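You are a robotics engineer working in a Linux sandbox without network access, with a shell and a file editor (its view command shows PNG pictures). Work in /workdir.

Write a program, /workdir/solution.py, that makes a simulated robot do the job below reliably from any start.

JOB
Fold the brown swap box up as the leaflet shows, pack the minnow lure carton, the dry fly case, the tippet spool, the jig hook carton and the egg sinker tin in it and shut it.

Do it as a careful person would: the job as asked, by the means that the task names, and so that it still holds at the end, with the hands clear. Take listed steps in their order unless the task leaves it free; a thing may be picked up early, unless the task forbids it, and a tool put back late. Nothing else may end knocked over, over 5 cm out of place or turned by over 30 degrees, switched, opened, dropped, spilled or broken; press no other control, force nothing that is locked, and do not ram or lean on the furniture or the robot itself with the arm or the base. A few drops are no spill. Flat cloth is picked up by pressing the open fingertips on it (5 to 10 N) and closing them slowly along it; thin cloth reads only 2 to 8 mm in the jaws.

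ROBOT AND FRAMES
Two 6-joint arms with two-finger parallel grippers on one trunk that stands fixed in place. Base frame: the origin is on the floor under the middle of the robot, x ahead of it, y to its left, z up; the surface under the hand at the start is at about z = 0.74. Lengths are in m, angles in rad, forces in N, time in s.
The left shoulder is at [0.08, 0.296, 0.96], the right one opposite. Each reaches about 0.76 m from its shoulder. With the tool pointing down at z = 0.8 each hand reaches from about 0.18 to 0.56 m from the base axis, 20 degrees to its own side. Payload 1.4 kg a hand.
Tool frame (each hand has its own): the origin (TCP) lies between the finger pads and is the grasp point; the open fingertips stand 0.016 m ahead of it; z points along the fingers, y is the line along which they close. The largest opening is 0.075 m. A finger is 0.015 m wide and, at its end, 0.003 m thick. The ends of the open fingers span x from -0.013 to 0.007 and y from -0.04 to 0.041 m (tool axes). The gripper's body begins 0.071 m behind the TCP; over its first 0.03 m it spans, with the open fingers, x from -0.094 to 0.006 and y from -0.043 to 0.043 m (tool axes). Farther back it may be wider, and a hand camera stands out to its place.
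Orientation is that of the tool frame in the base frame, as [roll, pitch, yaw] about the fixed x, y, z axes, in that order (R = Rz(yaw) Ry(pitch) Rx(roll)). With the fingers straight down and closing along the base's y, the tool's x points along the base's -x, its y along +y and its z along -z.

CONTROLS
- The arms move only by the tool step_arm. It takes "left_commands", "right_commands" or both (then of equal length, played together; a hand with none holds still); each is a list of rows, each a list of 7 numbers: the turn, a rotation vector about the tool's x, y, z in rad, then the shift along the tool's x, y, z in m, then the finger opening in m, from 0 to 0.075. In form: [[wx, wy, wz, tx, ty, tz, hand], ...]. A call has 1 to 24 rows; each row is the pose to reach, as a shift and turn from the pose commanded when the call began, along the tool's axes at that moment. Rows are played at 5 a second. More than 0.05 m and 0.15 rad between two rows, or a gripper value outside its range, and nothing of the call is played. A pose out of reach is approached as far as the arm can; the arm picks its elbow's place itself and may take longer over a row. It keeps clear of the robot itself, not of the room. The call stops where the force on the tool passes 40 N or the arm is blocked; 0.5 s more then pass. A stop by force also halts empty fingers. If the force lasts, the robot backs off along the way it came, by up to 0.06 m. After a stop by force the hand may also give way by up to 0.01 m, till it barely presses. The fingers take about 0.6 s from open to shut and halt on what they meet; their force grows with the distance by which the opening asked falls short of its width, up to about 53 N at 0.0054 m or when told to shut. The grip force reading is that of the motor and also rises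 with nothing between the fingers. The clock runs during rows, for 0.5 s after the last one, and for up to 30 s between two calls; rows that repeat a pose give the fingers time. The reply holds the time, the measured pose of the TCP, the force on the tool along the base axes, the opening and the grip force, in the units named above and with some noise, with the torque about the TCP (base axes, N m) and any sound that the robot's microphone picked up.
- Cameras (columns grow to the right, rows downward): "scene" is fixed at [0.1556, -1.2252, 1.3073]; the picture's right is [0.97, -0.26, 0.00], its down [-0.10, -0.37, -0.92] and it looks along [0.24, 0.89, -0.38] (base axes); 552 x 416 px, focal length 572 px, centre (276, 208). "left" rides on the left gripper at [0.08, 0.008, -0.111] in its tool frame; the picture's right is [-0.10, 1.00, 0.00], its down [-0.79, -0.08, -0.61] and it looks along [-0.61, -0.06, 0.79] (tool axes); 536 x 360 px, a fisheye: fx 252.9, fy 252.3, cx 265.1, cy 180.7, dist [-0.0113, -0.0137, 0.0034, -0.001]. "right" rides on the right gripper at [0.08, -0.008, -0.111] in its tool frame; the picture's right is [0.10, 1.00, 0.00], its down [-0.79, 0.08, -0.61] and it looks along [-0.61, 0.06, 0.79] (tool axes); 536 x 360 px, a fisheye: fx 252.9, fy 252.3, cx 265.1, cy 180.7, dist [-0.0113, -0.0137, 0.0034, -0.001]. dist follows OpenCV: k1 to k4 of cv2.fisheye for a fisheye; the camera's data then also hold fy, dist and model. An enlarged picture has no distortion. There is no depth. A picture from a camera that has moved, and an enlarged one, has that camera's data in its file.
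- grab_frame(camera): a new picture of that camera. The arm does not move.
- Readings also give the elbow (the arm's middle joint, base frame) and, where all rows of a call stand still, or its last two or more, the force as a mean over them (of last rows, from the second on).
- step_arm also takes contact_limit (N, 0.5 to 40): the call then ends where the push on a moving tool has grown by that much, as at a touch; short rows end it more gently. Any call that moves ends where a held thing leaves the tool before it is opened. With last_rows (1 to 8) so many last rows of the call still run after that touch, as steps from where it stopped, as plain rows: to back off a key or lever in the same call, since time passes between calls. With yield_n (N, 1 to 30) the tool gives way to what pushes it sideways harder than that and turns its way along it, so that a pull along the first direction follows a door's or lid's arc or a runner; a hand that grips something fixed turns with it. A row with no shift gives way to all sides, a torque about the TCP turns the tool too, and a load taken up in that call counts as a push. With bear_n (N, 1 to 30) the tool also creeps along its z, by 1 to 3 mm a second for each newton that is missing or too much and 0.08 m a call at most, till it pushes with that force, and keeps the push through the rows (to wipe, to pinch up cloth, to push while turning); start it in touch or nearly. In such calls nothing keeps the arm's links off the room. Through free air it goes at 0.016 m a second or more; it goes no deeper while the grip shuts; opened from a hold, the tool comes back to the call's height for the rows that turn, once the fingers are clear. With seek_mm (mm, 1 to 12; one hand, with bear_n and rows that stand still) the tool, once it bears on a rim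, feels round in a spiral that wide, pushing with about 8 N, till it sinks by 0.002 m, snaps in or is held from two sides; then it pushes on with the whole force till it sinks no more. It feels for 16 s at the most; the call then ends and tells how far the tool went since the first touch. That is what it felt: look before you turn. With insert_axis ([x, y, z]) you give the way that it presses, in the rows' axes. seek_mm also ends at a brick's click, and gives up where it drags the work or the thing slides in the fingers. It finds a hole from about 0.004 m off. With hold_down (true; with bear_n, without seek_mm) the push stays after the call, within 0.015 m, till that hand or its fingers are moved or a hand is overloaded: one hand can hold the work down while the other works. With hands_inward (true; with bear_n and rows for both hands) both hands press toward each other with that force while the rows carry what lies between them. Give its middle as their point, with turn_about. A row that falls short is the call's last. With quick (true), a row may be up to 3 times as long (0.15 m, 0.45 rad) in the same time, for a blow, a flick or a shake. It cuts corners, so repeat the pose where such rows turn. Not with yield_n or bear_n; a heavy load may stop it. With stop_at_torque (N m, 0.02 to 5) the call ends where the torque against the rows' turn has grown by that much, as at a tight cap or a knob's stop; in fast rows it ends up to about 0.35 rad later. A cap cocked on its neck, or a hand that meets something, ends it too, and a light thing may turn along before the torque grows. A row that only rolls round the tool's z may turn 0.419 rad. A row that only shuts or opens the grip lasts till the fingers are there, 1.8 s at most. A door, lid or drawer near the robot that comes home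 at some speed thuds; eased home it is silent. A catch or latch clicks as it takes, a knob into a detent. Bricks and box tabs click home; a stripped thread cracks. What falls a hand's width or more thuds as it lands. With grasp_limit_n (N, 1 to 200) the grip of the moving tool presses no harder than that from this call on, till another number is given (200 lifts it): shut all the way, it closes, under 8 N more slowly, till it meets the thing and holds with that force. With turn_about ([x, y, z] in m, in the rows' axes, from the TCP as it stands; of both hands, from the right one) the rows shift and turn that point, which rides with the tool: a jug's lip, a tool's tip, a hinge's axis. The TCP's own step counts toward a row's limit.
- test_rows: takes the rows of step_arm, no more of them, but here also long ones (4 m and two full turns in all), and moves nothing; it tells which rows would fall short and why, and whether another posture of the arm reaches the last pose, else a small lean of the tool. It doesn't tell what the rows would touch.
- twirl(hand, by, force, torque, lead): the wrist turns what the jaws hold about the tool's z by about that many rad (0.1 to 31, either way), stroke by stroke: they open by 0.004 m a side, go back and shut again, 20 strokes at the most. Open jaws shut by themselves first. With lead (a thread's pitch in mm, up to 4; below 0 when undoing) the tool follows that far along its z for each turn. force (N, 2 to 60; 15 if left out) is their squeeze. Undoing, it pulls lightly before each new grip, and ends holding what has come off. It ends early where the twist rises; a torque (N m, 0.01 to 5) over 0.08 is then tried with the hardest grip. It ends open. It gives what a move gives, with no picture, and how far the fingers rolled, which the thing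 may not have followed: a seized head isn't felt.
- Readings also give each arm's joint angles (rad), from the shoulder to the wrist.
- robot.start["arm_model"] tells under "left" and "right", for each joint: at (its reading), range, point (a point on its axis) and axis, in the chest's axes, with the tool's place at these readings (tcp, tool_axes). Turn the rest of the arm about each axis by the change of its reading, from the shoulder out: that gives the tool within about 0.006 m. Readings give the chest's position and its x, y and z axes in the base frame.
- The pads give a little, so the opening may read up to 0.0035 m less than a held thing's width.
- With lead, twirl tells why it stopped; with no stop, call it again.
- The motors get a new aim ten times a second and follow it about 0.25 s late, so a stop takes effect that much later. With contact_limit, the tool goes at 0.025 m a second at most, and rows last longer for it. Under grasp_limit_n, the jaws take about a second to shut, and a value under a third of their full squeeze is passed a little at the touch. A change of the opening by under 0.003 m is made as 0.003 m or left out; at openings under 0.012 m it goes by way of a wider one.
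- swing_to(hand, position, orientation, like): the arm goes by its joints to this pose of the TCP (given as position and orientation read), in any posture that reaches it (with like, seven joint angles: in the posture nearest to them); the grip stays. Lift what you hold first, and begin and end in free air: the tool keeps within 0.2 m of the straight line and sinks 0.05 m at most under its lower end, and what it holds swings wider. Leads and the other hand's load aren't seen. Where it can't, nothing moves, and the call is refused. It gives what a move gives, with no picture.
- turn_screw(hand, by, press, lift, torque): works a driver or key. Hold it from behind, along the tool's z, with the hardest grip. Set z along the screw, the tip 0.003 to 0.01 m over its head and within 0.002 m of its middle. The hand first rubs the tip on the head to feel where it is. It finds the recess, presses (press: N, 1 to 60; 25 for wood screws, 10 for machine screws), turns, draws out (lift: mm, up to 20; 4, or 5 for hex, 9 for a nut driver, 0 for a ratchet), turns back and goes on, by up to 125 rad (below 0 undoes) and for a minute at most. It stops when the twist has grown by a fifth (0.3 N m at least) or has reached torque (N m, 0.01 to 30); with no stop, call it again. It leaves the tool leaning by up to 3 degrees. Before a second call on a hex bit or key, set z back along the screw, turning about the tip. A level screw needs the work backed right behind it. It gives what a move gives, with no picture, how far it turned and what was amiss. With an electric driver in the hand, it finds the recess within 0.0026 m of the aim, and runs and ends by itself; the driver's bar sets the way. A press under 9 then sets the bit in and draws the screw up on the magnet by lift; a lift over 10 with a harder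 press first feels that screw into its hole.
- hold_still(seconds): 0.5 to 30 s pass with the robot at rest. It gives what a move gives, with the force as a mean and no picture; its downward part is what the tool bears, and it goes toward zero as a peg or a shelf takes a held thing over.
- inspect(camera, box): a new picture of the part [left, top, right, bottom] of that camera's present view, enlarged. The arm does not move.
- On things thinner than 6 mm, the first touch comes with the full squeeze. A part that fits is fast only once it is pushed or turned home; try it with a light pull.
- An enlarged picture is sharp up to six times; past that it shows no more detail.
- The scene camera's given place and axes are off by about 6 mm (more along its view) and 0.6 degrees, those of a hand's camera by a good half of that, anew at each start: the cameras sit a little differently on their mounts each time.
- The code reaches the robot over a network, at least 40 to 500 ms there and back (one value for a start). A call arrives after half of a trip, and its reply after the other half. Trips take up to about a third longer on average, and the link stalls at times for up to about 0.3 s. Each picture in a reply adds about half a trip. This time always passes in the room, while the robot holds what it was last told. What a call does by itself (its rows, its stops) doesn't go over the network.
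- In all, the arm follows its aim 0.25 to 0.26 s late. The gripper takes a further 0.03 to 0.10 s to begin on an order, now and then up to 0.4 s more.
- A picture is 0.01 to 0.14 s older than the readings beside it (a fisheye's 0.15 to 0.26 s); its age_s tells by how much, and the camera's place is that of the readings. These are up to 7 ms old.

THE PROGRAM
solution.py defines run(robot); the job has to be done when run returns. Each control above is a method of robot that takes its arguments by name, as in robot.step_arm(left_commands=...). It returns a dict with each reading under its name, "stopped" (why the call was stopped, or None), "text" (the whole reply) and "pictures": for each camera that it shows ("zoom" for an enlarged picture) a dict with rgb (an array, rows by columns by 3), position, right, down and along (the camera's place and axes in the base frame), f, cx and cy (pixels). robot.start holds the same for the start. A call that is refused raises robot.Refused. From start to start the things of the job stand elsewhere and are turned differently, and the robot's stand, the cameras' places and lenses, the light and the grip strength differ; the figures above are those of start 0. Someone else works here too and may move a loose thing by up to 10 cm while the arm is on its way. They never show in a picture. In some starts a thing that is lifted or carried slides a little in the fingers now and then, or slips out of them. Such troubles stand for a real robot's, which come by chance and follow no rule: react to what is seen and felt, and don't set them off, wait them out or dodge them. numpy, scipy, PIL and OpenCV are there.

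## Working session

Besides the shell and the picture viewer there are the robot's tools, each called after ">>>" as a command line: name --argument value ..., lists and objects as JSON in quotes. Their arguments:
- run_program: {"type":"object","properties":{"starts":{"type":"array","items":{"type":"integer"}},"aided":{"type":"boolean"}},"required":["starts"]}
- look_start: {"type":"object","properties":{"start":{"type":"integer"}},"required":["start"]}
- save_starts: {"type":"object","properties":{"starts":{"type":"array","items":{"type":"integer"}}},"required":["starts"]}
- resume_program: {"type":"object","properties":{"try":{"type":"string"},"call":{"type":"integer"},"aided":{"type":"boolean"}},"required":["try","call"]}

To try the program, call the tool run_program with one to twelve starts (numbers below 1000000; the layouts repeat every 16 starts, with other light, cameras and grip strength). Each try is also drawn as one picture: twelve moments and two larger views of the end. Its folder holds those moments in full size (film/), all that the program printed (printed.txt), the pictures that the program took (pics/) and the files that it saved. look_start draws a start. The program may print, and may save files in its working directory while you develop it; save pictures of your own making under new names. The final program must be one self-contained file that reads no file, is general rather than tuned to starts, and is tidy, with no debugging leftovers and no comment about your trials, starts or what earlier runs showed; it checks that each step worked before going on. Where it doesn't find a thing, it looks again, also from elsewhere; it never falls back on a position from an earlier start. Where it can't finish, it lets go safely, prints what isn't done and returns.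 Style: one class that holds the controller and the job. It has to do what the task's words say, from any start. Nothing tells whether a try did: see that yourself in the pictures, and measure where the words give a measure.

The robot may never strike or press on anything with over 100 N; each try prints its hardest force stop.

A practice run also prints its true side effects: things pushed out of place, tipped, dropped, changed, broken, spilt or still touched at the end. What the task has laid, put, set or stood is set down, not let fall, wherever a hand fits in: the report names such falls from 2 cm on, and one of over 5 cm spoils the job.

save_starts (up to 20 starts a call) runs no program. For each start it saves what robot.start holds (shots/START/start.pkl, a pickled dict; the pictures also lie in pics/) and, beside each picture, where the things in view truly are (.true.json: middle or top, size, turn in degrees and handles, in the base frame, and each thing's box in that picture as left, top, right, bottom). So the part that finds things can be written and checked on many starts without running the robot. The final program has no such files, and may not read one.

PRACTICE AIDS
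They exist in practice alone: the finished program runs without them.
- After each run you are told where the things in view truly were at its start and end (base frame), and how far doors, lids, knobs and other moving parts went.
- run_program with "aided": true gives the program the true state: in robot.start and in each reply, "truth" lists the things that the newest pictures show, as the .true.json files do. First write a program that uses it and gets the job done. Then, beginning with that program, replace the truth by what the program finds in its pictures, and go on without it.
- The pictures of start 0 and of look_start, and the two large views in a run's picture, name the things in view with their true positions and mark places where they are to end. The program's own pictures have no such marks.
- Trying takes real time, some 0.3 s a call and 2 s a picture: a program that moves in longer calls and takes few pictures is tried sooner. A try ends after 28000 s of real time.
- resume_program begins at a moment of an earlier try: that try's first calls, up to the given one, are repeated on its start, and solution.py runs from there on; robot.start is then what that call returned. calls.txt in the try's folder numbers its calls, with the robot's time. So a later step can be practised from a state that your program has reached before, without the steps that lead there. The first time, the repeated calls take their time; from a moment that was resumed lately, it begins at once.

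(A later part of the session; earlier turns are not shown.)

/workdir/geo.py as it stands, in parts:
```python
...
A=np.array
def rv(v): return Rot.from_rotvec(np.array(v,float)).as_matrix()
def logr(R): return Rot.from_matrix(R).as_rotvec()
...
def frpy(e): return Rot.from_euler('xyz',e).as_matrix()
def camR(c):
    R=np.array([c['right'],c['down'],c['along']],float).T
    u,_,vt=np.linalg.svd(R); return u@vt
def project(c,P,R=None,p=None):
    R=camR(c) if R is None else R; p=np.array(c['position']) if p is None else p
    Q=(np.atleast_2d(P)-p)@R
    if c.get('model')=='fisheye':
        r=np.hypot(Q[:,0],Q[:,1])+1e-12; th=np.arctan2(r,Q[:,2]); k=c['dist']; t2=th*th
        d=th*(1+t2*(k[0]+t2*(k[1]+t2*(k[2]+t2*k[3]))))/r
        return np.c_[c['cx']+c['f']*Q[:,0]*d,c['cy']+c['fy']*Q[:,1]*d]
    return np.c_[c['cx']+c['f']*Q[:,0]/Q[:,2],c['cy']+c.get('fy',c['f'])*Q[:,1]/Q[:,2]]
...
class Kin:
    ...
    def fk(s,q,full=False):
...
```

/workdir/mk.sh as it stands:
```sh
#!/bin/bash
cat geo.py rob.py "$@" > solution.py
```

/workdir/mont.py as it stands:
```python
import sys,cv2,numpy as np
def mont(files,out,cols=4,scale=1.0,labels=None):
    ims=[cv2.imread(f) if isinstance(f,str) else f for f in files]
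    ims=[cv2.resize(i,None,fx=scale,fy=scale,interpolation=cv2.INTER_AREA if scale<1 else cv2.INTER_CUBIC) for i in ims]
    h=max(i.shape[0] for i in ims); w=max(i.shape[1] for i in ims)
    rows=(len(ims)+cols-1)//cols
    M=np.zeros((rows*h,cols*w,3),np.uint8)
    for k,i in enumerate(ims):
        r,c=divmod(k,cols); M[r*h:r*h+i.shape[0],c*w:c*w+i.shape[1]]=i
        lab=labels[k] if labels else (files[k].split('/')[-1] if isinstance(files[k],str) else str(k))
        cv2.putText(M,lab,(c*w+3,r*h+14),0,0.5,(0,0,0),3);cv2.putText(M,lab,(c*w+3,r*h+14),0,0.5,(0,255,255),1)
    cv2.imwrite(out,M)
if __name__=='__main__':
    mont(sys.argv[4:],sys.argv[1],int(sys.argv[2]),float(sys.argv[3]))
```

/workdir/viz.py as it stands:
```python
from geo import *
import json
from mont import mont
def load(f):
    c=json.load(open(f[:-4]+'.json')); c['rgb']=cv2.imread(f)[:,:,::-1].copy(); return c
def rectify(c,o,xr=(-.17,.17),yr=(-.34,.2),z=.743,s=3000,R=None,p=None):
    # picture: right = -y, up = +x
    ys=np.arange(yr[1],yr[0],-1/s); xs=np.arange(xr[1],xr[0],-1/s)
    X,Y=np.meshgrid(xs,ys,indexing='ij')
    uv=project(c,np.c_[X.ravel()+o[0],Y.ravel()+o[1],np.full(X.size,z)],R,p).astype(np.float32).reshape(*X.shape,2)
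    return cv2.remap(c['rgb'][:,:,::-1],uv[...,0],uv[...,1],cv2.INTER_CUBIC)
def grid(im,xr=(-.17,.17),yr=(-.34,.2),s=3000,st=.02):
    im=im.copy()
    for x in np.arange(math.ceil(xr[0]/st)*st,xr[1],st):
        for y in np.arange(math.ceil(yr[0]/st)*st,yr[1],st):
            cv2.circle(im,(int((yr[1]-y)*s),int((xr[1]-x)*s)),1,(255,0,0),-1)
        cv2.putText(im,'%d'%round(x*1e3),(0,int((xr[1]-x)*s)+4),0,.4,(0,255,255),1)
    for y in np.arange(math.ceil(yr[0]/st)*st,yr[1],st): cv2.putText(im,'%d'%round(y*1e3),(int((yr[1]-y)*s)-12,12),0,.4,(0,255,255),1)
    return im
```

View /workdir/v/a.png

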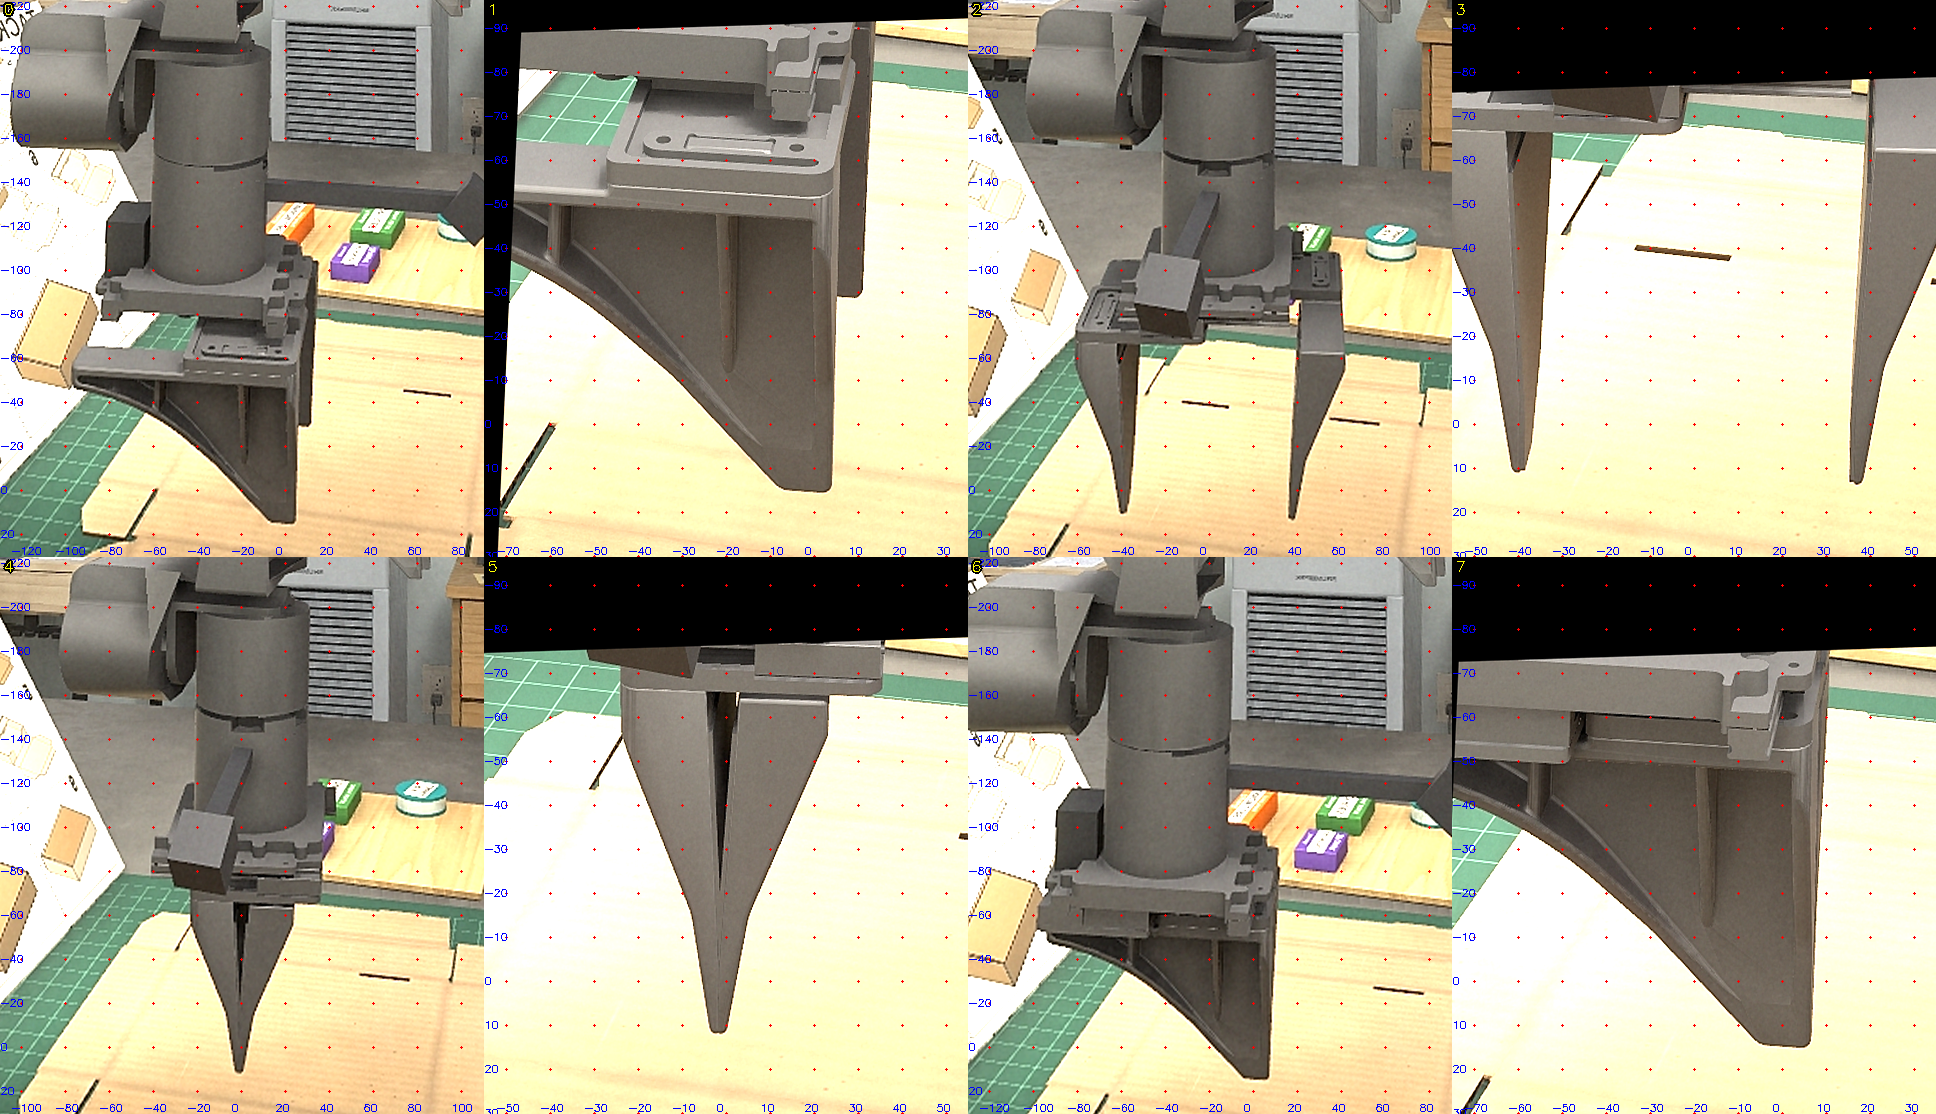

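```bash
cd /workdir
cat > model.py <<'E'
T_CARD=.003
def _sym(half): return half+[(-x,y) for x,y in half[::-1]]
def _panels():
    P={}
    def add(n,parent,pivot,axis,poly): P[n]=dict(parent=parent,pivot=A([*pivot,1.5])*1e-3,axis=A(axis,float),poly=A(poly,float)*1e-3)
    add('base',None,(0,0),(1,0,0),_sym([(101.5,-81.5),(101.5,-79),(101.5,78),(101.5,81.5)]))
    add('front','base',(0,81.5),(1,0,0),_sym([(101.5,81.5),(102.5,88),(102.5,124.3),(98.5,124.3)]))
    add('top','front',(0,124.3),(1,0,0),_sym([(98.5,124.3),(98.5,131.2)]))
    add('inner','top',(0,131.2),(1,0,0),_sym([(98.5,131.2),(95,172.5),(73,172.5),(71,175.5),(41,175.5),(39,172.5)]))
    add('back','base',(0,-81.5),(-1,0,0),_sym([(97.3,-125),(101.5,-125),(101.5,-81.5)]))
    add('lid','back',(0,-125),(-1,0,0),_sym([(92,-278.5),(97.3,-278.5),(97.3,-270),(97.3,-130),(97.3,-125)]))
    add('flap','lid',(0,-278.5),(-1,0,0),_sym([(80.5,-311),(92,-278.5)]))
    for s,k in ((1,'F'),(-1,'N')):
        m=lambda L:[(s*x,y) for x,y in L][::s]
        add('side'+k,'base',(s*101.5,0),(0,-s,0),m([(101.5,-79),(104.5,-79),(143,-79),(144.5,-79),(144.5,78),(143,78),(104.5,78),(101.5,78)]))
        add('fear'+k,'side'+k,(s*124,78),(1,0,0),m([(104.5,78),(143,78),(143,114),(131.5,134.5),(104.5,134.5)]))
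        add('bear'+k,'side'+k,(s*124,-79),(-1,0,0),m([(104.5,-128),(131.5,-128),(143,-108),(143,-79),(104.5,-79)]))
        add('wing'+k,'lid',(s*97.3,-200),(0,-s,0),m([(97.3,-270),(132,-257),(132,-167.5),(126,-154),(118,-143),(108.5,-134.5),(97.3,-130)]))
    return P
PANELS=_panels()
def frames(ang):
    F={}
    for n,p in PANELS.items():
        if p['parent'] is None: F[n]=(np.eye(3),np.zeros(3)); continue
        R0,t0=F[p['parent']]; r=cv2.Rodrigues(p['axis']*math.radians(ang.get(n,0)))[0]
        F[n]=(R0@r,t0+R0@(p['pivot']-r@p['pivot']))
    return F
def free_edges():
    key=lambda a,b:tuple(np.round(np.r_[a,b]*1e4).astype(int))
    E=[(n,p['poly'][i],p['poly'][(i+1)%len(p['poly'])]) for n,p in PANELS.items() for i in range(len(p['poly']))]
    S={key(a,b) for n,a,b in E}
    return [(n,a,b,key(b,a) not in S) for n,a,b in E]
def finger_parts(gap):
    out=[]
    for s in (1,-1):
        secs=[(.016,-.006,.002),(-.012,-.03,.0065),(-.033,-.05,.015),(-.052,-.08,.023),(-.068,-.094,.023)]
        for a,b in zip(secs,secs[1:]):
            out.append(A([[x,s*(gap/2+y),z] for z,x0,t in (a,b) for x in (x0,.006) for y in (0,t)]))
    out.append(A([[x,y,z] for x in(-.094,.008) for y in(-.043,.043) for z in(-.064,-.1)]))
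    return out
E
cat > t2.py <<'E'
exec(open('viz.py').read()); exec(open('model.py').read())
import pickle,sys
from scipy import ndimage as ndi
def samples(step=.004):
    P=[];N=[];I=[]
    for k,(n,a,b,free) in enumerate(free_edges()):
        L=np.linalg.norm(b-a)
        if not free or L<.008: continue
        m=max(1,int((L-.004)/step)); t=(np.arange(m)+.5)/m*(L-.004)/L+.002/L
        d=(b-a)/L; nn=A([d[1],-d[0]])
        for x in t:
            q=a+(b-a)*x
            if abs(abs(q[0])-.103)<.003 and 0.07<abs(q[1])<.126: continue
            P.append([*q,T_CARD]);N.append([*nn,0]);I.append(k)
    return A(P),A(N),A(I)
def gmask(c,gap,pt,Rt):
    m=np.zeros(c['rgb'].shape[:2],np.uint8)
    for V in finger_parts(gap):
        W=np.concatenate([V[i]+(V[j]-V[i])*A([[0],[.33],[.66]]) for i in range(8) for j in range(8)])
        cv2.fillConvexPoly(m,cv2.convexHull(project(c,W@Rt.T+pt).astype(np.int32)),1)
    yy,xx=np.mgrid[:m.shape[0],:m.shape[1]]
    m[np.hypot(xx-c['cx'],yy-c['cy'])>255]=1
    return cv2.dilate(m,np.ones((17,17),np.uint8))
SP,SN,SI=samples()
def fit(c,o,mask):
    rgb=c['rgb'].astype(np.float32)
    card=np.clip(((rgb[...,0]-rgb[...,2])/(rgb.sum(2)+30)),-.1,.12)+np.clip((rgb[...,0]-rgb[...,1])/(rgb.sum(2)+30),-.1,0.0)+np.log(rgb[...,0]+20)*.1
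    lum=rgb[...,0]**1.0
    R0=camR(c);p0=A(c['position']);P=SP+o
    def samp(im,uv): return ndi.map_coordinates(im,[uv[...,1],uv[...,0]],order=1,mode='nearest')
    def vis(uv):
        h,w=mask.shape; u=np.clip(uv[:,0].astype(int),0,w-1);v=np.clip(uv[:,1].astype(int),0,h-1)
        return (uv[:,0]>4)&(uv[:,0]<w-5)&(uv[:,1]>4)&(uv[:,1]<h-5)&(mask[v,u]==0)
    tip=p0+R0@[0,-.02,.145]
    def pose(x): r=rv(x[:3]); return r@R0,tip+r@(p0-tip)+x[3:]
    def geo(x):
        R,p=pose(x); uv=project(c,P,R,p); T=np.cross(SN,[0,0,1.]); t=project(c,P+T*.001,R,p)-uv; n=np.c_[t[:,1],-t[:,0]]; n/=np.linalg.norm(n,axis=1)[:,None]
        n*=np.sign(((project(c,P+SN*.001,R,p)-uv)*n).sum(1))[:,None]
        return uv,n
    best=None
    for x0 in [np.zeros(6)]+[np.r_[s*np.eye(3)[i]*.05,0,0,0] for i in range(3) for s in(1,-1)]:
        x=x0
        for rng,im,sg in ((24,card,2.5),(14,card,2),(8,card,1.5),(4,lum,.7),(2.5,lum,.6),(2.5,lum,.6)):
            uv,n=geo(x); v=vis(uv); d=np.arange(-rng-3,rng+3.01,.25)
            pr=samp(im,uv[:,None]+n[:,None]*d[None,:,None])
            g=-ndi.gaussian_filter1d(pr,sg/.25,axis=1,order=1); g[:,np.abs(d)>rng]=-1e9
            k=g.argmax(1); off=d[k]; v&=(np.abs(off)<rng-.2)&(g.max(1)>0.25*np.median(g.max(1)[v]))
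            tgt=uv+n*off[:,None]
            def res(x):
                R,p=pose(x); return np.r_[((project(c,P[v],R,p)-tgt[v])*n[v]).sum(1),x[:3]/.1,x[3:]/.01]
            r=least_squares(res,x,loss='soft_l1' if rng>5 else 'cauchy',f_scale=max(.4,rng/8),x_scale=[.01]*3+[.002]*3); x=r.x
        e=r.fun[:-6]; sc=(np.abs(e)<.6).sum()
        if best is None or sc>best[0]: best=(sc,x,e,v,tgt,n,r.jac)
        if sc>.8*vis(uv).sum(): break
    sc,x,e,v,tgt,n,J=best
    return dict(R=pose(x)[0],p=pose(x)[1],x=x,sc=sc,nv=v.sum(),e=e,v=v,tgt=tgt,n=n,sd=np.sqrt(np.diag(np.linalg.inv(J.T@J)))*.5)
if __name__=='__main__':
  for run in sys.argv[1:]:
    D=pickle.load(open(f'runs/{run}/log.pkl','rb')); ims=[]
    for L in D['log']:
        h=L['h']; c=L['g']['pictures'][h]; r=L['r']
        m=gmask(c,r[h+'_finger_gap'],A(r[h+'_position']),frpy(r[h+'_orientation']))
        f=fit(c,D['c'],m); L['fit']=f
        if run==sys.argv[1]: print(h,f['sc'],f['nv'],np.degrees(f['x'][:3]).round(1),(f['x'][3:]*1e3).round(1),'sd',(f['sd'][3:]*1e3).round(1),np.median(np.abs(f['e'])).round(2))
        im=c['rgb'][:,:,::-1].copy(); im[m>0]=im[m>0]//2+60
        for u in project(c,SP+D['c'],f['R'],f['p']): cv2.circle(im,tuple(np.round(u).astype(int).tolist()),0,(0,0,255),-1)
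        ims.append(im)
    pickle.dump(D,open(f'v/{run}.pkl','wb')); mont(ims[::4],'v/a.png',3)
E
python3 t2.py 007_start15 007_start4
```

```text
left 134 141 [ 0.6 -0.3 -0.2] [-1.2  6.1  0.1] sd [0.4 0.4 0.6] 0.22
left 146 160 [ 0.7 -0.4 -0.4] [-1.8  5.2 -0.8] sd [0.3 0.6 0.6] 0.02
left 141 143 [ 0.5 -0.3 -0.8] [-3.6  4.5  1.7] sd [0.5 0.2 0.7] 0.04
left 156 159 [ 0.5  0.  -0.4] [-0.1  3.2 -1.1] sd [0.8 0.7 1. ] 0.24
left 138 143 [ 0.2  0.4 -0.6] [-0.1  2.8  0.8] sd [0.3 0.2 0.4] 0.18
left 183 187 [ 0.6  0.2 -0.7] [-0.3  1.7 -0. ] sd [0.5 0.2 0.3] 0.01
left 126 126 [ 0.8  0.2 -1. ] [-2.5  3.8 -0.9] sd [0.7 0.9 0.4] 0.06
left 133 135 [ 0.8 -0.4 -0.8] [-4.3  3.8 -2.4] sd [0.4 0.6 0.2] 0.01
left 76 77 [ 0.9  0.1 -0.5] [ 2.4  7.7 -1.3] sd [2.7 3.1 1.8] 0.03
left 171 183 [ 0.7 -0.4 -0.8] [-2.2  3.7 -1.6] sd [0.1 0.3 0.2] 0.22
left 199 200 [ 0.2 -0.5 -0.5] [-1.3  4.9 -0.8] sd [0.4 0.3 0.3] 0.24
left 63 64 [ 1.2 -0.  -0.6] [0.2 3.6 0.2] sd [ 2.5 13.2  2.8] 0.13
left 245 252 [ 0.5 -0.1 -0.7] [-0.1  4.3 -0.1] sd [0.2 0.1 0.3] 0.01
left 177 179 [ 0.6 -0.4 -0.5] [-0.3  6.1 -1.5] sd [0.5 0.9 0.4] 0.03
left 158 161 [ 1.  -0.1 -0.9] [-4.2  4.5 -3.3] sd [0.5 0.7 0.4] 0.01
left 154 158 [-0.2 -0.4 -0.3] [ 5.9  5.4 -0.6] sd [0.4 0.2 0.2] 0.04
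left 95 96 [ 0.8  1.2 -0.8] [ 4.5  3.5 -3.8] sd [2.4 3.2 2.4] 0.16
left 212 217 [ 0.3 -0.3 -0.7] [-1.3  6.1  0.2] sd [0.2 0.1 0.3] 0.23
left 160 162 [ 0.6  0.1 -0.6] [ 2.8  6.6 -0.8] sd [0.3 0.6 0.4] 0.03
left 196 198 [ 0.7 -0.1 -0.6] [ 3.2  7.3 -1. ] sd [0.3 0.2 0.2] 0.23
left 195 197 [ 0.7 -0.2 -1. ] [-2.1  7.9 -1.5] sd [0.4 0.6 0.1] 0.06
left 154 154 [ 1.1 -0.2 -0.8] [-1.5  6.6 -4. ] sd [0.6 1.3 0.4] 0.03
left 186 191 [ 0.3 -0.2 -0.7] [-0.9  3.9  0.8] sd [0.3 0.2 0.2] 0.22
left 236 242 [ 0.7 -0.  -0.6] [-1.7  4.9 -2.3] sd [0.2 0.2 0.1] 0.05
right 76 83 [ 0.2  0.9 -2.8] [ 3.6 -4.1 -6.9] sd [0.6 0.3 0.4] 0.04
right 114 120 [ 0.2  1.6 -2.4] [ -2.2  -0.3 -10.9] sd [0.7 0.2 0.2] 0.02
right 201 205 [-0.2  1.9 -2.5] [ 3.5  3.9 -4.9] sd [0.4 0.3 0.3] 0.24
right 108 109 [-2.2  3.3 -1.5] [ 0.1 -4.7 -6.8] sd [0.8 0.5 0.1] 0.2
right 135 141 [-1.4  1.9 -2.4] [-1.7 -1.1 -6.8] sd [0.7 1.  0.6] 0.02
right 98 100 [-0.9  0.9 -2.9] [ -0.9 -11.2  -6.6] sd [0.3 1.1 1.2] 0.05
right 141 148 [-0.1  0.6 -2.6] [ 3.2 -2.4 -6.5] sd [0.5 0.3 0.6] 0.04
right 78 85 [-0.5  1.2 -3. ] [-0.3 -3.5 -7. ] sd [1.5 0.5 1.7] 0.03
right 139 142 [ 0.   2.2 -2.5] [ 2.4 -3.4 -9.2] sd [0.7 0.8 0.2] 0.03
right 110 113 [-1.2  1.7 -2.9] [ 4.1 -5.1 -7.2] sd [0.5 0.6 0.3] 0.03
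right 164 169 [-1.   1.9 -2.6] [-2.2  0.2 -6.6] sd [0.5 0.3 0.2] 0.04
right 181 187 [ 1.4  3.1 -1.4] [ 5.9  4.5 -4.7] sd [0.3 0.4 0.4] 0.01
right 80 81 [-1.7  2.2 -3.1] [-1.7 -3.6 -2.8] sd [2.  1.9 2.1] 0.01
right 141 146 [ 1.   0.8 -2. ] [ 2.4 -3.5 -3.2] sd [1.1 0.4 1.3] 0.03
right 224 235 [-0.2  2.1 -2.4] [ 3.2  6.3 -2.3] sd [0.1 0.1 0.1] 0.03
right 149 156 [-1.2  1.1 -2.8] [-1.2 -4.8 -6.8] sd [0.5 0.4 0.3] 0.18
right 157 160 [-1.2  2.1 -2.5] [ 0.3  1.9 -5.2] sd [0.6 0.7 0.2] 0.01
right 157 157 [-0.3  3.5 -1.7] [-1.5  2.5 -5.8] sd [0.4 0.9 0.1] 0.01
right 75 79 [ 0.6  0.5 -1.8] [  0.4  -7.9 -11.1] sd [3.2 1.8 3.4] 0.03
right 174 181 [ 0.6  2.3 -2.4] [ 3.   1.6 -5.5] sd [0.7 0.3 0.2] 0.19
right 150 155 [-1.4  1.8 -2.7] [-2.5 -2.2 -3. ] sd [0.4 0.2 0.1] 0.08
right 168 177 [ 0.1  1.8 -2.5] [ 2.5 -3.9 -8.6] sd [0.1 0.2 0.2] 0.02
right 64 64 [-1.   1.8 -2.9] [-2.2 -3.2 -5.1] sd [3.  2.2 1.7] 0.02
right 212 217 [ 0.1  0.4 -2.4] [  6.9 -10.2  -6.9] sd [0.4 0.4 0.3] 0.05
```

View /workdir/v/a.png

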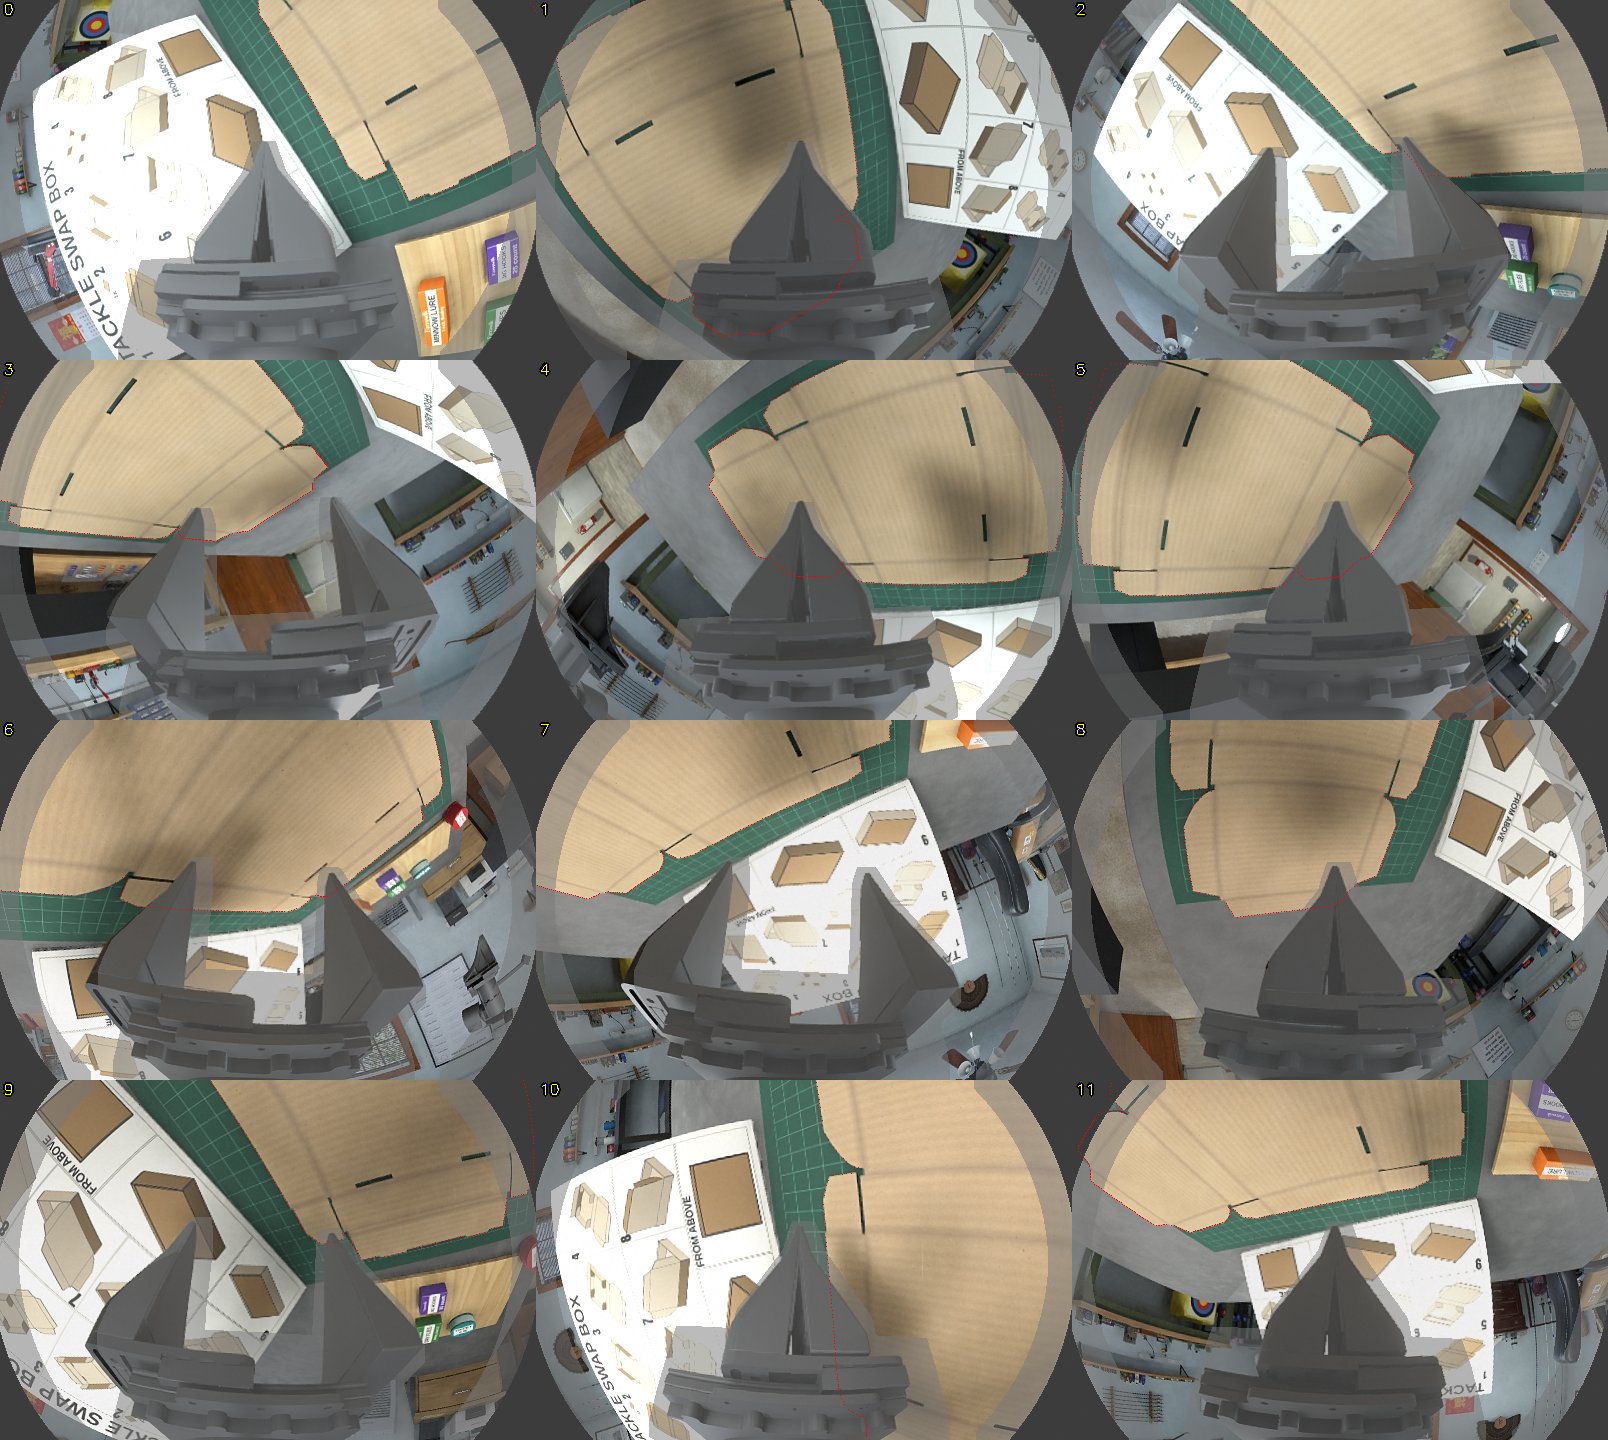

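```bash
cd /workdir; cat > t3.py <<'E'
exec(open('t2.py').read().split("if __name__")[0])
def grav(K,q):
    p,R,P,X=K.fk(q,True)
    ms=[(1,(P[1]+P[2])/2,1.1),(2,(P[2]+P[3])/2,.7),(3,P[4],.45),(4,P[5],.4),(5,p+R@[-.04,0,-.1],.65)]
    return A([sum(X[j]@np.cross(c-P[j],[0,0,-9.81*m]) for i,c,m in ms if i>=j) for j in range(6)])
I6=[0,1,3,4,5,6]
for run in sys.argv[1:]:
  D=pickle.load(open(f'v/{run}.pkl','rb'))
  for h in ('left','right'):
    K=Kin(D['start']['arm_model'][h]); Ls=[L for L in D['log'] if L['h']==h]
    for L in Ls:
        r=L['r']; L['p']=A(r[h+'_position']);L['R']=frpy(r[h+'_orientation']);L['q']=A(r[h+'_joint angles'])[I6]
        L['fk']=K.fk(L['q'],True); L['g_']=grav(K,L['q']); L['dq']=L['qc']-L['q']
    print(run,h,'fk-read mm',np.abs(A([L['fk'][0]-L['p'] for L in Ls])).max(0).round(4),'dq mean',np.mean([L['dq'] for L in Ls],0).round(4),'std',np.std([L['dq'] for L in Ls],0).round(4))
    def feats(L,mode):
        F=[np.eye(6)]
        if 'g' in mode: F.append(np.diag(L['g_'])[:,1:5])
        if 's' in mode: F.append(np.diag(np.tanh(L['g_']/.1))[:,3:6])
        if 'b' in mode: F.append(np.diag(np.tanh(L['dq']/.003)))
        if 'k' in mode: F.append(np.diag(L['q']-K.at))
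        return np.concatenate(F,1)
    for mode in ('','g','gb','gk','gs','gsb','gsbk'):
        Fs=[feats(L,mode) for L in Ls]; n=Fs[0].shape[1]
        def cam(L,F,x):
            dq=F@x[:n]; p,R,P,X=L['fk']; c=L['g']['pictures'][h]
            p2,R2=K.fk(L['q']+dq); dR=R2@R.T
            Rc=camR(c); pc=A(c['position'])
            return dR@Rc@rv(x[n:n+3]),p2+dR@(pc+Rc@x[n+3:n+6]-p)+x[n+6:n+9]
        def res(x):
            o=[]
            for L,F in zip(Ls,Fs):
                f=L['fit'];v=f['v'];R,p=cam(L,F,x)
                o.append(((project(L['g']['pictures'][h],SP[v]+D['c'],R,p)-f['tgt'][v])*f['n'][v]).sum(1)[::2])
            return np.concatenate(o+[x[:n+3]/.05,x[n+3:]/.005])
        r=least_squares(res,np.zeros(n+9),loss='soft_l1',x_scale=.01)
        x=r.x; E=[]
        for L,F in zip(Ls,Fs):
            f=L['fit']
            if f['sd'][3:].max()<.0008:
                R,p=cam(L,F,x); t=A([0,-.02,.145]); E.append(np.r_[(f['p']+f['R']@t-p-R@t)*1e3,np.degrees(logr(f['R']@R.T))])
        print('  %5s'%mode,'px',np.median(np.abs(r.fun)).round(2),'rms',np.sqrt((A(E)**2).mean(0)).round(2))
        if mode in('gsb',): print('       ',np.degrees(x[:n+3]).round(2),(x[n+3:]*1e3).round(1))
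E
python3 t3.py 007_start15 007_start4
```

```text
007_start15 left fk-read mm [0.0007 0.0008 0.0008] dq mean [ 0.0006 -0.001   0.0015 -0.0017  0.0006 -0.0004] std [0.0045 0.0156 0.0109 0.0103 0.0083 0.0064]
        px 0.66 rms [1.54 1.11 1.21 0.23 0.44 0.2 ]
      g px 0.61 rms [1.64 1.31 1.43 0.18 0.49 0.18]
     gb px 0.39 rms [1.21 0.82 1.19 0.13 0.43 0.11]
     gk px 0.55 rms [1.67 1.41 1.35 0.19 0.5  0.19]
     gs px 0.55 rms [1.68 1.48 1.35 0.13 0.49 0.18]
    gsb px 0.34 rms [1.15 0.83 1.17 0.09 0.42 0.09]
        [-0.21 -0.07  0.53 -0.7  -0.16 -1.25  0.01  0.11  0.01  0.55  0.25  0.1
 -0.38 -0.21 -0.02  0.05  0.06 -0.05 -0.06 -0.1   0.16 -0.19] [-1.1 -0.1 -3.2  2.8 -0.8  2.7]
   gsbk px 0.32 rms [1.05 0.69 1.12 0.12 0.4  0.1 ]
007_start15 right fk-read mm [0.0007 0.0006 0.0009] dq mean [-0.0002  0.0018 -0.0056  0.0025 -0.0019 -0.0012] std [0.0039 0.0175 0.0136 0.012  0.0086 0.008 ]
        px 0.71 rms [2.49 1.92 0.76 0.27 0.89 0.2 ]
      g px 0.48 rms [1.39 1.06 0.47 0.25 0.43 0.21]
     gb px 0.37 rms [1.4  0.88 0.47 0.24 0.39 0.26]
     gk px 0.4 rms [1.48 1.13 0.51 0.27 0.42 0.23]
     gs px 0.37 rms [1.33 1.14 0.41 0.24 0.41 0.21]
    gsb px 0.32 rms [1.34 0.91 0.41 0.23 0.38 0.24]
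        [-0.35 -2.34  1.62  1.2  -0.33  0.49  0.13  0.01  0.23 -0.25  0.13  0.04
 -0.08 -0.19 -0.08 -0.04 -0.05 -0.05 -0.03  0.39 -1.25  1.47] [ 5.4  1.2  4.7 13.   0.5 -5.1]
   gsbk px 0.32 rms [1.48 0.89 0.44 0.23 0.41 0.25]
007_start4 left fk-read mm [0.0009 0.0009 0.001 ] dq mean [-0.0005  0.0018 -0.0074  0.0035 -0.0029  0.0007] std [0.0039 0.0167 0.0116 0.0084 0.0105 0.0069]
        px 0.64 rms [1.82 1.1  1.17 0.13 0.66 0.22]
      g px 0.6 rms [1.32 1.18 1.12 0.12 0.52 0.24]
     gb px 0.42 rms [1.13 0.87 1.04 0.1  0.45 0.18]
     gk px 0.54 rms [1.46 0.99 1.08 0.17 0.52 0.26]
     gs px 0.56 rms [1.38 1.14 1.14 0.1  0.56 0.22]
    gsb px 0.41 rms [1.09 0.81 1.12 0.1  0.47 0.12]
        [-0.08 -3.05  2.62 -0.89 -0.58  1.19  0.24 -0.5   0.79  0.21  0.43  0.06
 -1.46 -0.17 -0.09 -0.01 -0.01 -0.05 -0.09  0.11  0.44 -0.79] [-1.1  6.1  5.4  0.5  3.5 -7.2]
   gsbk px 0.36 rms [1.1  0.77 1.06 0.14 0.48 0.13]
007_start4 right fk-read mm [0.0005 0.0006 0.0007] dq mean [-0.0002  0.0008 -0.0021  0.0006  0.002   0.0001] std [0.0042 0.014  0.0108 0.0091 0.0101 0.0072]
        px 0.67 rms [3.29 1.35 0.97 0.49 0.88 0.62]
      g px 0.48 rms [2.67 0.99 0.93 0.44 0.79 0.61]
     gb px 0.45 rms [2.76 0.77 0.96 0.44 0.78 0.57]
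     gk px 0.46 rms [2.24 1.28 0.89 0.44 0.68 0.58]
     gs px 0.46 rms [2.61 0.97 0.91 0.43 0.8  0.61]
    gsb px 0.42 rms [2.73 0.71 0.94 0.42 0.82 0.54]
        [ 0.25 -2.24  2.23 -1.87  1.21 -0.4   0.15  0.02  0.13 -0.19  0.23  0.13
 -0.67 -0.18 -0.04  0.03  0.05 -0.11 -0.03 -0.31 -0.98  1.68] [6.2 2.1 8.5 5.9 2.4 2.9]
   gsbk px 0.41 rms [2.28 1.14 1.   0.41 0.78 0.55]
```

```bash
cd /workdir; cat > t4.py <<'E'
exec(open('t2.py').read().split("if __name__")[0])
E=free_edges()
keys={}
def kk(k):
    n,a,b,f=E[k]; m=(a+b)/2
    return keys.setdefault((n.rstrip('FN'),round(abs(m[0])*1e3),round(m[1]*1e3)),len(keys))
G=A([kk(k) for k in SI]); m=len(keys)
T=np.zeros(len(SP))
for k in set(SI):
    i=SI==k; n,a,b,f=E[k]; t=((SP[i,:2]-(a+b)/2)@(b-a))/np.linalg.norm(b-a)**2
    d=b-a; T[i]=t*(np.sign(d[1]) if abs(d[1])>1e-6 else 0)
Ds=[pickle.load(open(f'v/{r}.pkl','rb')) for r in sys.argv[1:]]
for it in range(1):
  Hs=[];bs=[]
  for di,D in enumerate(Ds):
    for L in D['log']:
        f=L['fit'];c=L['g']['pictures'][L['h']];v=f['v'].copy(); v[v]=np.abs(f['e'])<1.2
        P=SP[v]+D['c'];n=f['n'][v]
        def r(x,dP=0,**k): return ((project({**c,**k},P+dP,rv(x[:3])@f['R'],f['p']+x[3:])-f['tgt'][v])*n).sum(1)
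        z=np.zeros(6);r0=r(z)
        Jp=A([(r(np.eye(6)[i]*1e-5)-r0)/1e-5 for i in range(6)]).T
        je=r(z,SN[v]*1e-3)-r0; jz=r(z,A([0,0,1e-3]))-r0
        side=((f['p']-P)*SN[v]).sum(1)>0
        Je=np.zeros((len(r0),2*m+2+4*5)); Je[np.arange(len(r0)),G[v]]=je; Je[np.arange(len(r0)),m+G[v]]=je*T[v]
        Je[:,2*m]=jz*side; Je[:,2*m+1]=side
        o=2*m+2+5*(2*di+(L['h']=='right'))
        Je[:,o]=r(z,cx=c['cx']+1)-r0;Je[:,o+1]=r(z,cy=c['cy']+1)-r0;Je[:,o+2]=r(z,f=c['f']+1,fy=c['fy']+1)-r0; Je[:,o+3]=1
        Je[:,o+4]=r(z,dist=A(c['dist'])+[.01,0,0,0])-r0
        Q=np.eye(len(r0))-Jp@np.linalg.pinv(Jp)
        Hs.append(Q@Je);bs.append(Q@r0)
  J=np.concatenate(Hs);b=np.concatenate(bs)
  w=np.ones(J.shape[1])*.5
  for k,i in keys.items():
    if k[0]=='side' and k[1]>140: w[i]=10
  x=-np.linalg.solve(J.T@J+np.diag(w**2),J.T@b)
  print('rms',b.std(),(b+J@x).std())
  for k,i in keys.items(): print(k,x[i].round(2),x[m+i].round(2))
  print(x[2*m:2*m+2].round(2)); print(x[2*m+2:].reshape(4,5).round(2))
E
python3 t4.py 007_start15 007_start4
```

```text
rms 0.2346984660689083 0.14555965368206897
('inner', 97, 152) 0.61 0.63
('inner', 84, 173) 0.48 -0.0
('inner', 56, 176) 0.51 -0.0
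('inner', 0, 173) 0.48 -0.0
('lid', 97, -274) 0.19 -0.0
('flap', 86, -295) -0.02 -0.46
('flap', 0, -311) 0.69 -0.0
('side', 144, -1) -0.01 0.02
('fear', 143, 96) -0.41 0.21
('fear', 137, 124) 0.55 1.09
('fear', 118, 134) 0.23 -0.0
('fear', 104, 106) -0.48 0.69
('bear', 118, -128) 0.26 -0.0
('bear', 137, -118) 0.38 -1.32
('bear', 143, -94) -0.44 -0.17
('wing', 115, -264) 0.1 -0.31
('wing', 132, -212) -0.03 -0.01
('wing', 129, -161) -0.96 -0.74
('wing', 122, -149) -1.01 0.56
('wing', 113, -139) -0.24 1.18
('wing', 103, -132) 0.38 -0.33
[-0.17 -0.03]
[[ 0.26 -0.29  0.83 -0.02 -0.18]
 [ 0.29 -0.26  0.44  0.1  -0.08]
 [ 0.47 -0.16  0.65 -0.02 -0.12]
 [ 1.    0.37  0.35 -0.08  0.07]]
```

```bash
cd /workdir; python3 - <<'E'
import re
s=open('model.py').read()
s=s.replace("(98.5,131.2),(95,172.5),(73,172.5),(71,175.5),(41,175.5),(39,172.5)","(98.7,131.2),(95.8,173),(73,173),(71,176),(41,176),(39,173)").replace("(98.5,124.3),(98.5,131.2)","(98.7,124.3),(98.7,131.2)").replace("(98.5,124.3)","(98.7,124.3)")
s=s.replace("(80.5,-311),(92,-278.5)","(80.7,-311.6),(91.8,-278.5)").replace("(92,-278.5)","(91.8,-278.5)")
s=s.replace("(143,114),(131.5,134.5),(104.5,134.5)","(142.6,114.7),(132.5,134.7),(104.8,134.7)").replace("(104.5,-128),(131.5,-128),(143,-108)","(104.8,-128.3),(132.5,-128.3),(142.6,-108.3)").replace("(143,","(142.6,").replace("(104.5,","(104.8,")
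s=s.replace("(132,-167.5),(126,-154),(118,-143),(108.5,-134.5),(97.3,-130)","(132,-168.5),(125,-154.5),(117.3,-143.5),(108.7,-134.2),(97.3,-130)")
open('model.py','w').write(s)
E
python3 t2.py 007_start15 007_start4 >/dev/null; python3 t3.py 007_start15 007_start4 | grep -A1 -E "gsb |  gb "; cat > t5.py <<'E'
exec(open('t3.py').read().split("for run in")[0])
import matplotlib
E
cat > t5.py <<'E'
exec(open('t3.py').read().split("for run in")[0])
for run in sys.argv[1:]:
  D=pickle.load(open(f'v/{run}.pkl','rb'))
  for h in ('left','right'):
    K=Kin(D['start']['arm_model'][h]); Ls=[L for L in D['log'] if L['h']==h]; T=[];Q=[];G=[];M=[];prev=None
    for L in Ls:
        r=L['r']; q=A(r[h+'_joint angles'])[I6]; p,R,P,X=K.fk(q,True)
        T.append(np.cross(X,p-P)@r[h+'_ft_force']+X@r[h+'_wrist_torque']); Q.append(L['qc']-q);G.append(grav(K,q))
    T=A(T);Q=A(Q);G=A(G)
    print(run,h)
    for j in range(6):
        a=np.polyfit(Q[:,j],T[:,j],1); print('  ',j,'kp',a.round(2),'res',(T[:,j]-np.polyval(a,Q[:,j])).std().round(3),np.sort(Q[:,j]*1e3).round().astype(int)[::2])
    if h=='right': print(np.c_[G[:,1],Q[:,1]*1e3,G[:,2],Q[:,2]*1e3][np.argsort(G[:,1])].round(0).astype(int).T)
E
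python3 t5.py 007_start15 007_start4
```

```text
     gb px 0.34 rms [1.07 0.58 0.95 0.14 0.35 0.11]
     gk px 0.52 rms [1.55 1.34 1.1  0.19 0.45 0.2 ]
--
    gsb px 0.29 rms [1.02 0.57 0.9  0.1  0.34 0.1 ]
        [-0.18 -0.06  0.55 -0.68 -0.18 -1.11  0.01  0.1   0.03  0.54  0.23  0.08
--
     gb px 0.34 rms [1.15 0.82 0.39 0.15 0.3  0.11]
     gk px 0.37 rms [1.23 1.48 0.49 0.17 0.32 0.17]
--
    gsb px 0.26 rms [1.09 0.86 0.35 0.14 0.29 0.11]
        [-0.35 -1.87  1.26  1.18 -0.34  0.67  0.1   0.04  0.18 -0.32  0.13  0.04
--
     gb px 0.38 rms [1.39 0.94 1.01 0.1  0.46 0.19]
     gk px 0.54 rms [1.91 1.14 1.03 0.17 0.53 0.28]
--
    gsb px 0.39 rms [1.43 0.89 1.09 0.1  0.47 0.13]
        [-0.08 -2.81  2.44 -0.89 -0.64  1.01  0.23 -0.46  0.72  0.01  0.37  0.07
--
     gb px 0.4 rms [2.17 0.67 0.73 0.33 0.55 0.49]
     gk px 0.4 rms [1.65 1.07 0.57 0.36 0.42 0.55]
--
    gsb px 0.39 rms [2.18 0.61 0.75 0.32 0.58 0.48]
        [ 0.24 -1.7   1.77 -1.79  1.22 -0.37  0.12  0.05 -0.   -0.43  0.23  0.08
007_start15 left
   0 kp [-32.01   0.08] res 0.531 [-7 -6 -4 -2 -1  0  1  3  4  5  5  7]
   1 kp [7.36 0.24] res 0.644 [-26 -21 -19 -14 -12  -9   7  11  12  13  16  17]
   2 kp [-71.4    0.35] res 1.18 [-19 -11  -9  -7  -5  -1   4   5   8  12  14  19]
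   3 kp [37.19  0.3 ] res 1.057 [-19 -18 -13 -10  -3  -2  -1   2   5   6   7  15]
   4 kp [ 8.37 -0.02] res 0.257 [-13 -10  -9  -7  -6   0   5   7   7   8   9  11]
   5 kp [-6.17  0.02] res 0.145 [-12 -10  -7  -6  -5  -1   2   4   5   5   7   8]
007_start15 right
   0 kp [10.02 -0.12] res 0.503 [-7 -4 -4 -3 -2 -1  0  2  3  3  4  6]
   1 kp [30.98  0.11] res 0.38 [-20 -17 -16 -15 -14  -9   9  12  14  16  19  29]
   2 kp [-95.44  -0.44] res 1.081 [-49 -24 -14  -8  -7  -5  -2  -1   2   5   8   9]
   3 kp [5.319e+01 2.000e-02] res 1.101 [-14 -12 -10  -8  -5   1   4   8  11  11  14  18]
   4 kp [-1.03  0.02] res 0.198 [-14 -13  -9  -8  -8  -7  -6   1   6   7   9  10]
   5 kp [-1.74  0.04] res 0.155 [-13 -13 -10  -9  -7  -4   3   4   6   6   7  10]
[[  5   6   6   7   7   7   8   8   8   8   8   9   9   9   9   9   9   9
   10  10  10  11  11  12]
 [-14 -15 -15  -8 -11 -16  12 -16 -20 -17   9 -19  -9  10 -16  29  14  16
   14  19  14  37  18  26]
 [  4   4   4   5   4   5   3   4   5   5   5   5   4   5   5   6   5   5
    4   5   5   5   5   5]
 [ -1   9   8  -2   5  -4  -1   2   8   6  -5  10   4  -7   2 -24  -6 -13
   -8 -15  -7 -49 -14 -31]]
007_start4 left
   0 kp [-17.59  -0.09] res 0.494 [-9 -6 -4 -3 -2 -1  1  2  3  3  4  4]
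   1 kp [19.01  0.37] res 0.563 [-22 -20 -18 -16 -11   0  12  13  15  17  18  25]
   2 kp [-85.15  -0.28] res 0.966 [-37 -23 -14 -12 -10 -10  -9  -7  -5   6   7   9]
   3 kp [6.544e+01 3.000e-02] res 1.024 [-13 -10  -5  -2   1   5   6   7   8   9  13  15]
   4 kp [-0.77  0.03] res 0.165 [-16 -14 -13 -13 -11  -9  -7   4   7   8  11  13]
   5 kp [-7.39 -0.  ] res 0.163 [-11  -9  -6  -5  -4  -3   5   6   6   7   8   9]
007_start4 right
   0 kp [-5.001e+01  3.000e-02] res 0.38 [-10  -6  -4  -4  -3  -1   1   1   3   4   5   5]
   1 kp [15.47  0.13] res 0.38 [-23 -20 -15 -12 -10   8   9  10  12  12  14  16]
   2 kp [-9.463e+01  9.000e-02] res 0.739 [-18 -15 -13 -11 -10  -9  -3   6   8   9  11  12]
   3 kp [51.69  0.15] res 0.707 [-15 -12  -9  -6  -4  -2   1   8   9  10  11  12]
   4 kp [ 1.81 -0.01] res 0.171 [-13 -13 -11  -9  -9   6   8   9  10  11  11  12]
   5 kp [-5.58  0.01] res 0.128 [-11  -9  -7  -6  -5  -4  -2   4   6   8   9  10]
[[  4   4   5   5   6   6   6   6   7   7   8   8   8   8   8   8   9   9
    9   9   9   9   9  11]
 [-10 -11 -12 -15   9 -15  11  14 -23   9 -17  14  12  16   9   8  12  10
   12  -4  12 -20 -22  18]
 [  5   4   4   5   4   4   5   5   5   4   5   5   5   5   4   4   4   5
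    5   5   4   5   4   5]
 [  8  11  10   9 -13  11  -9 -15  17  -1   7 -16 -13 -18  -3   6 -10  -6
  -10 -10 -11   9  12 -13]]
```

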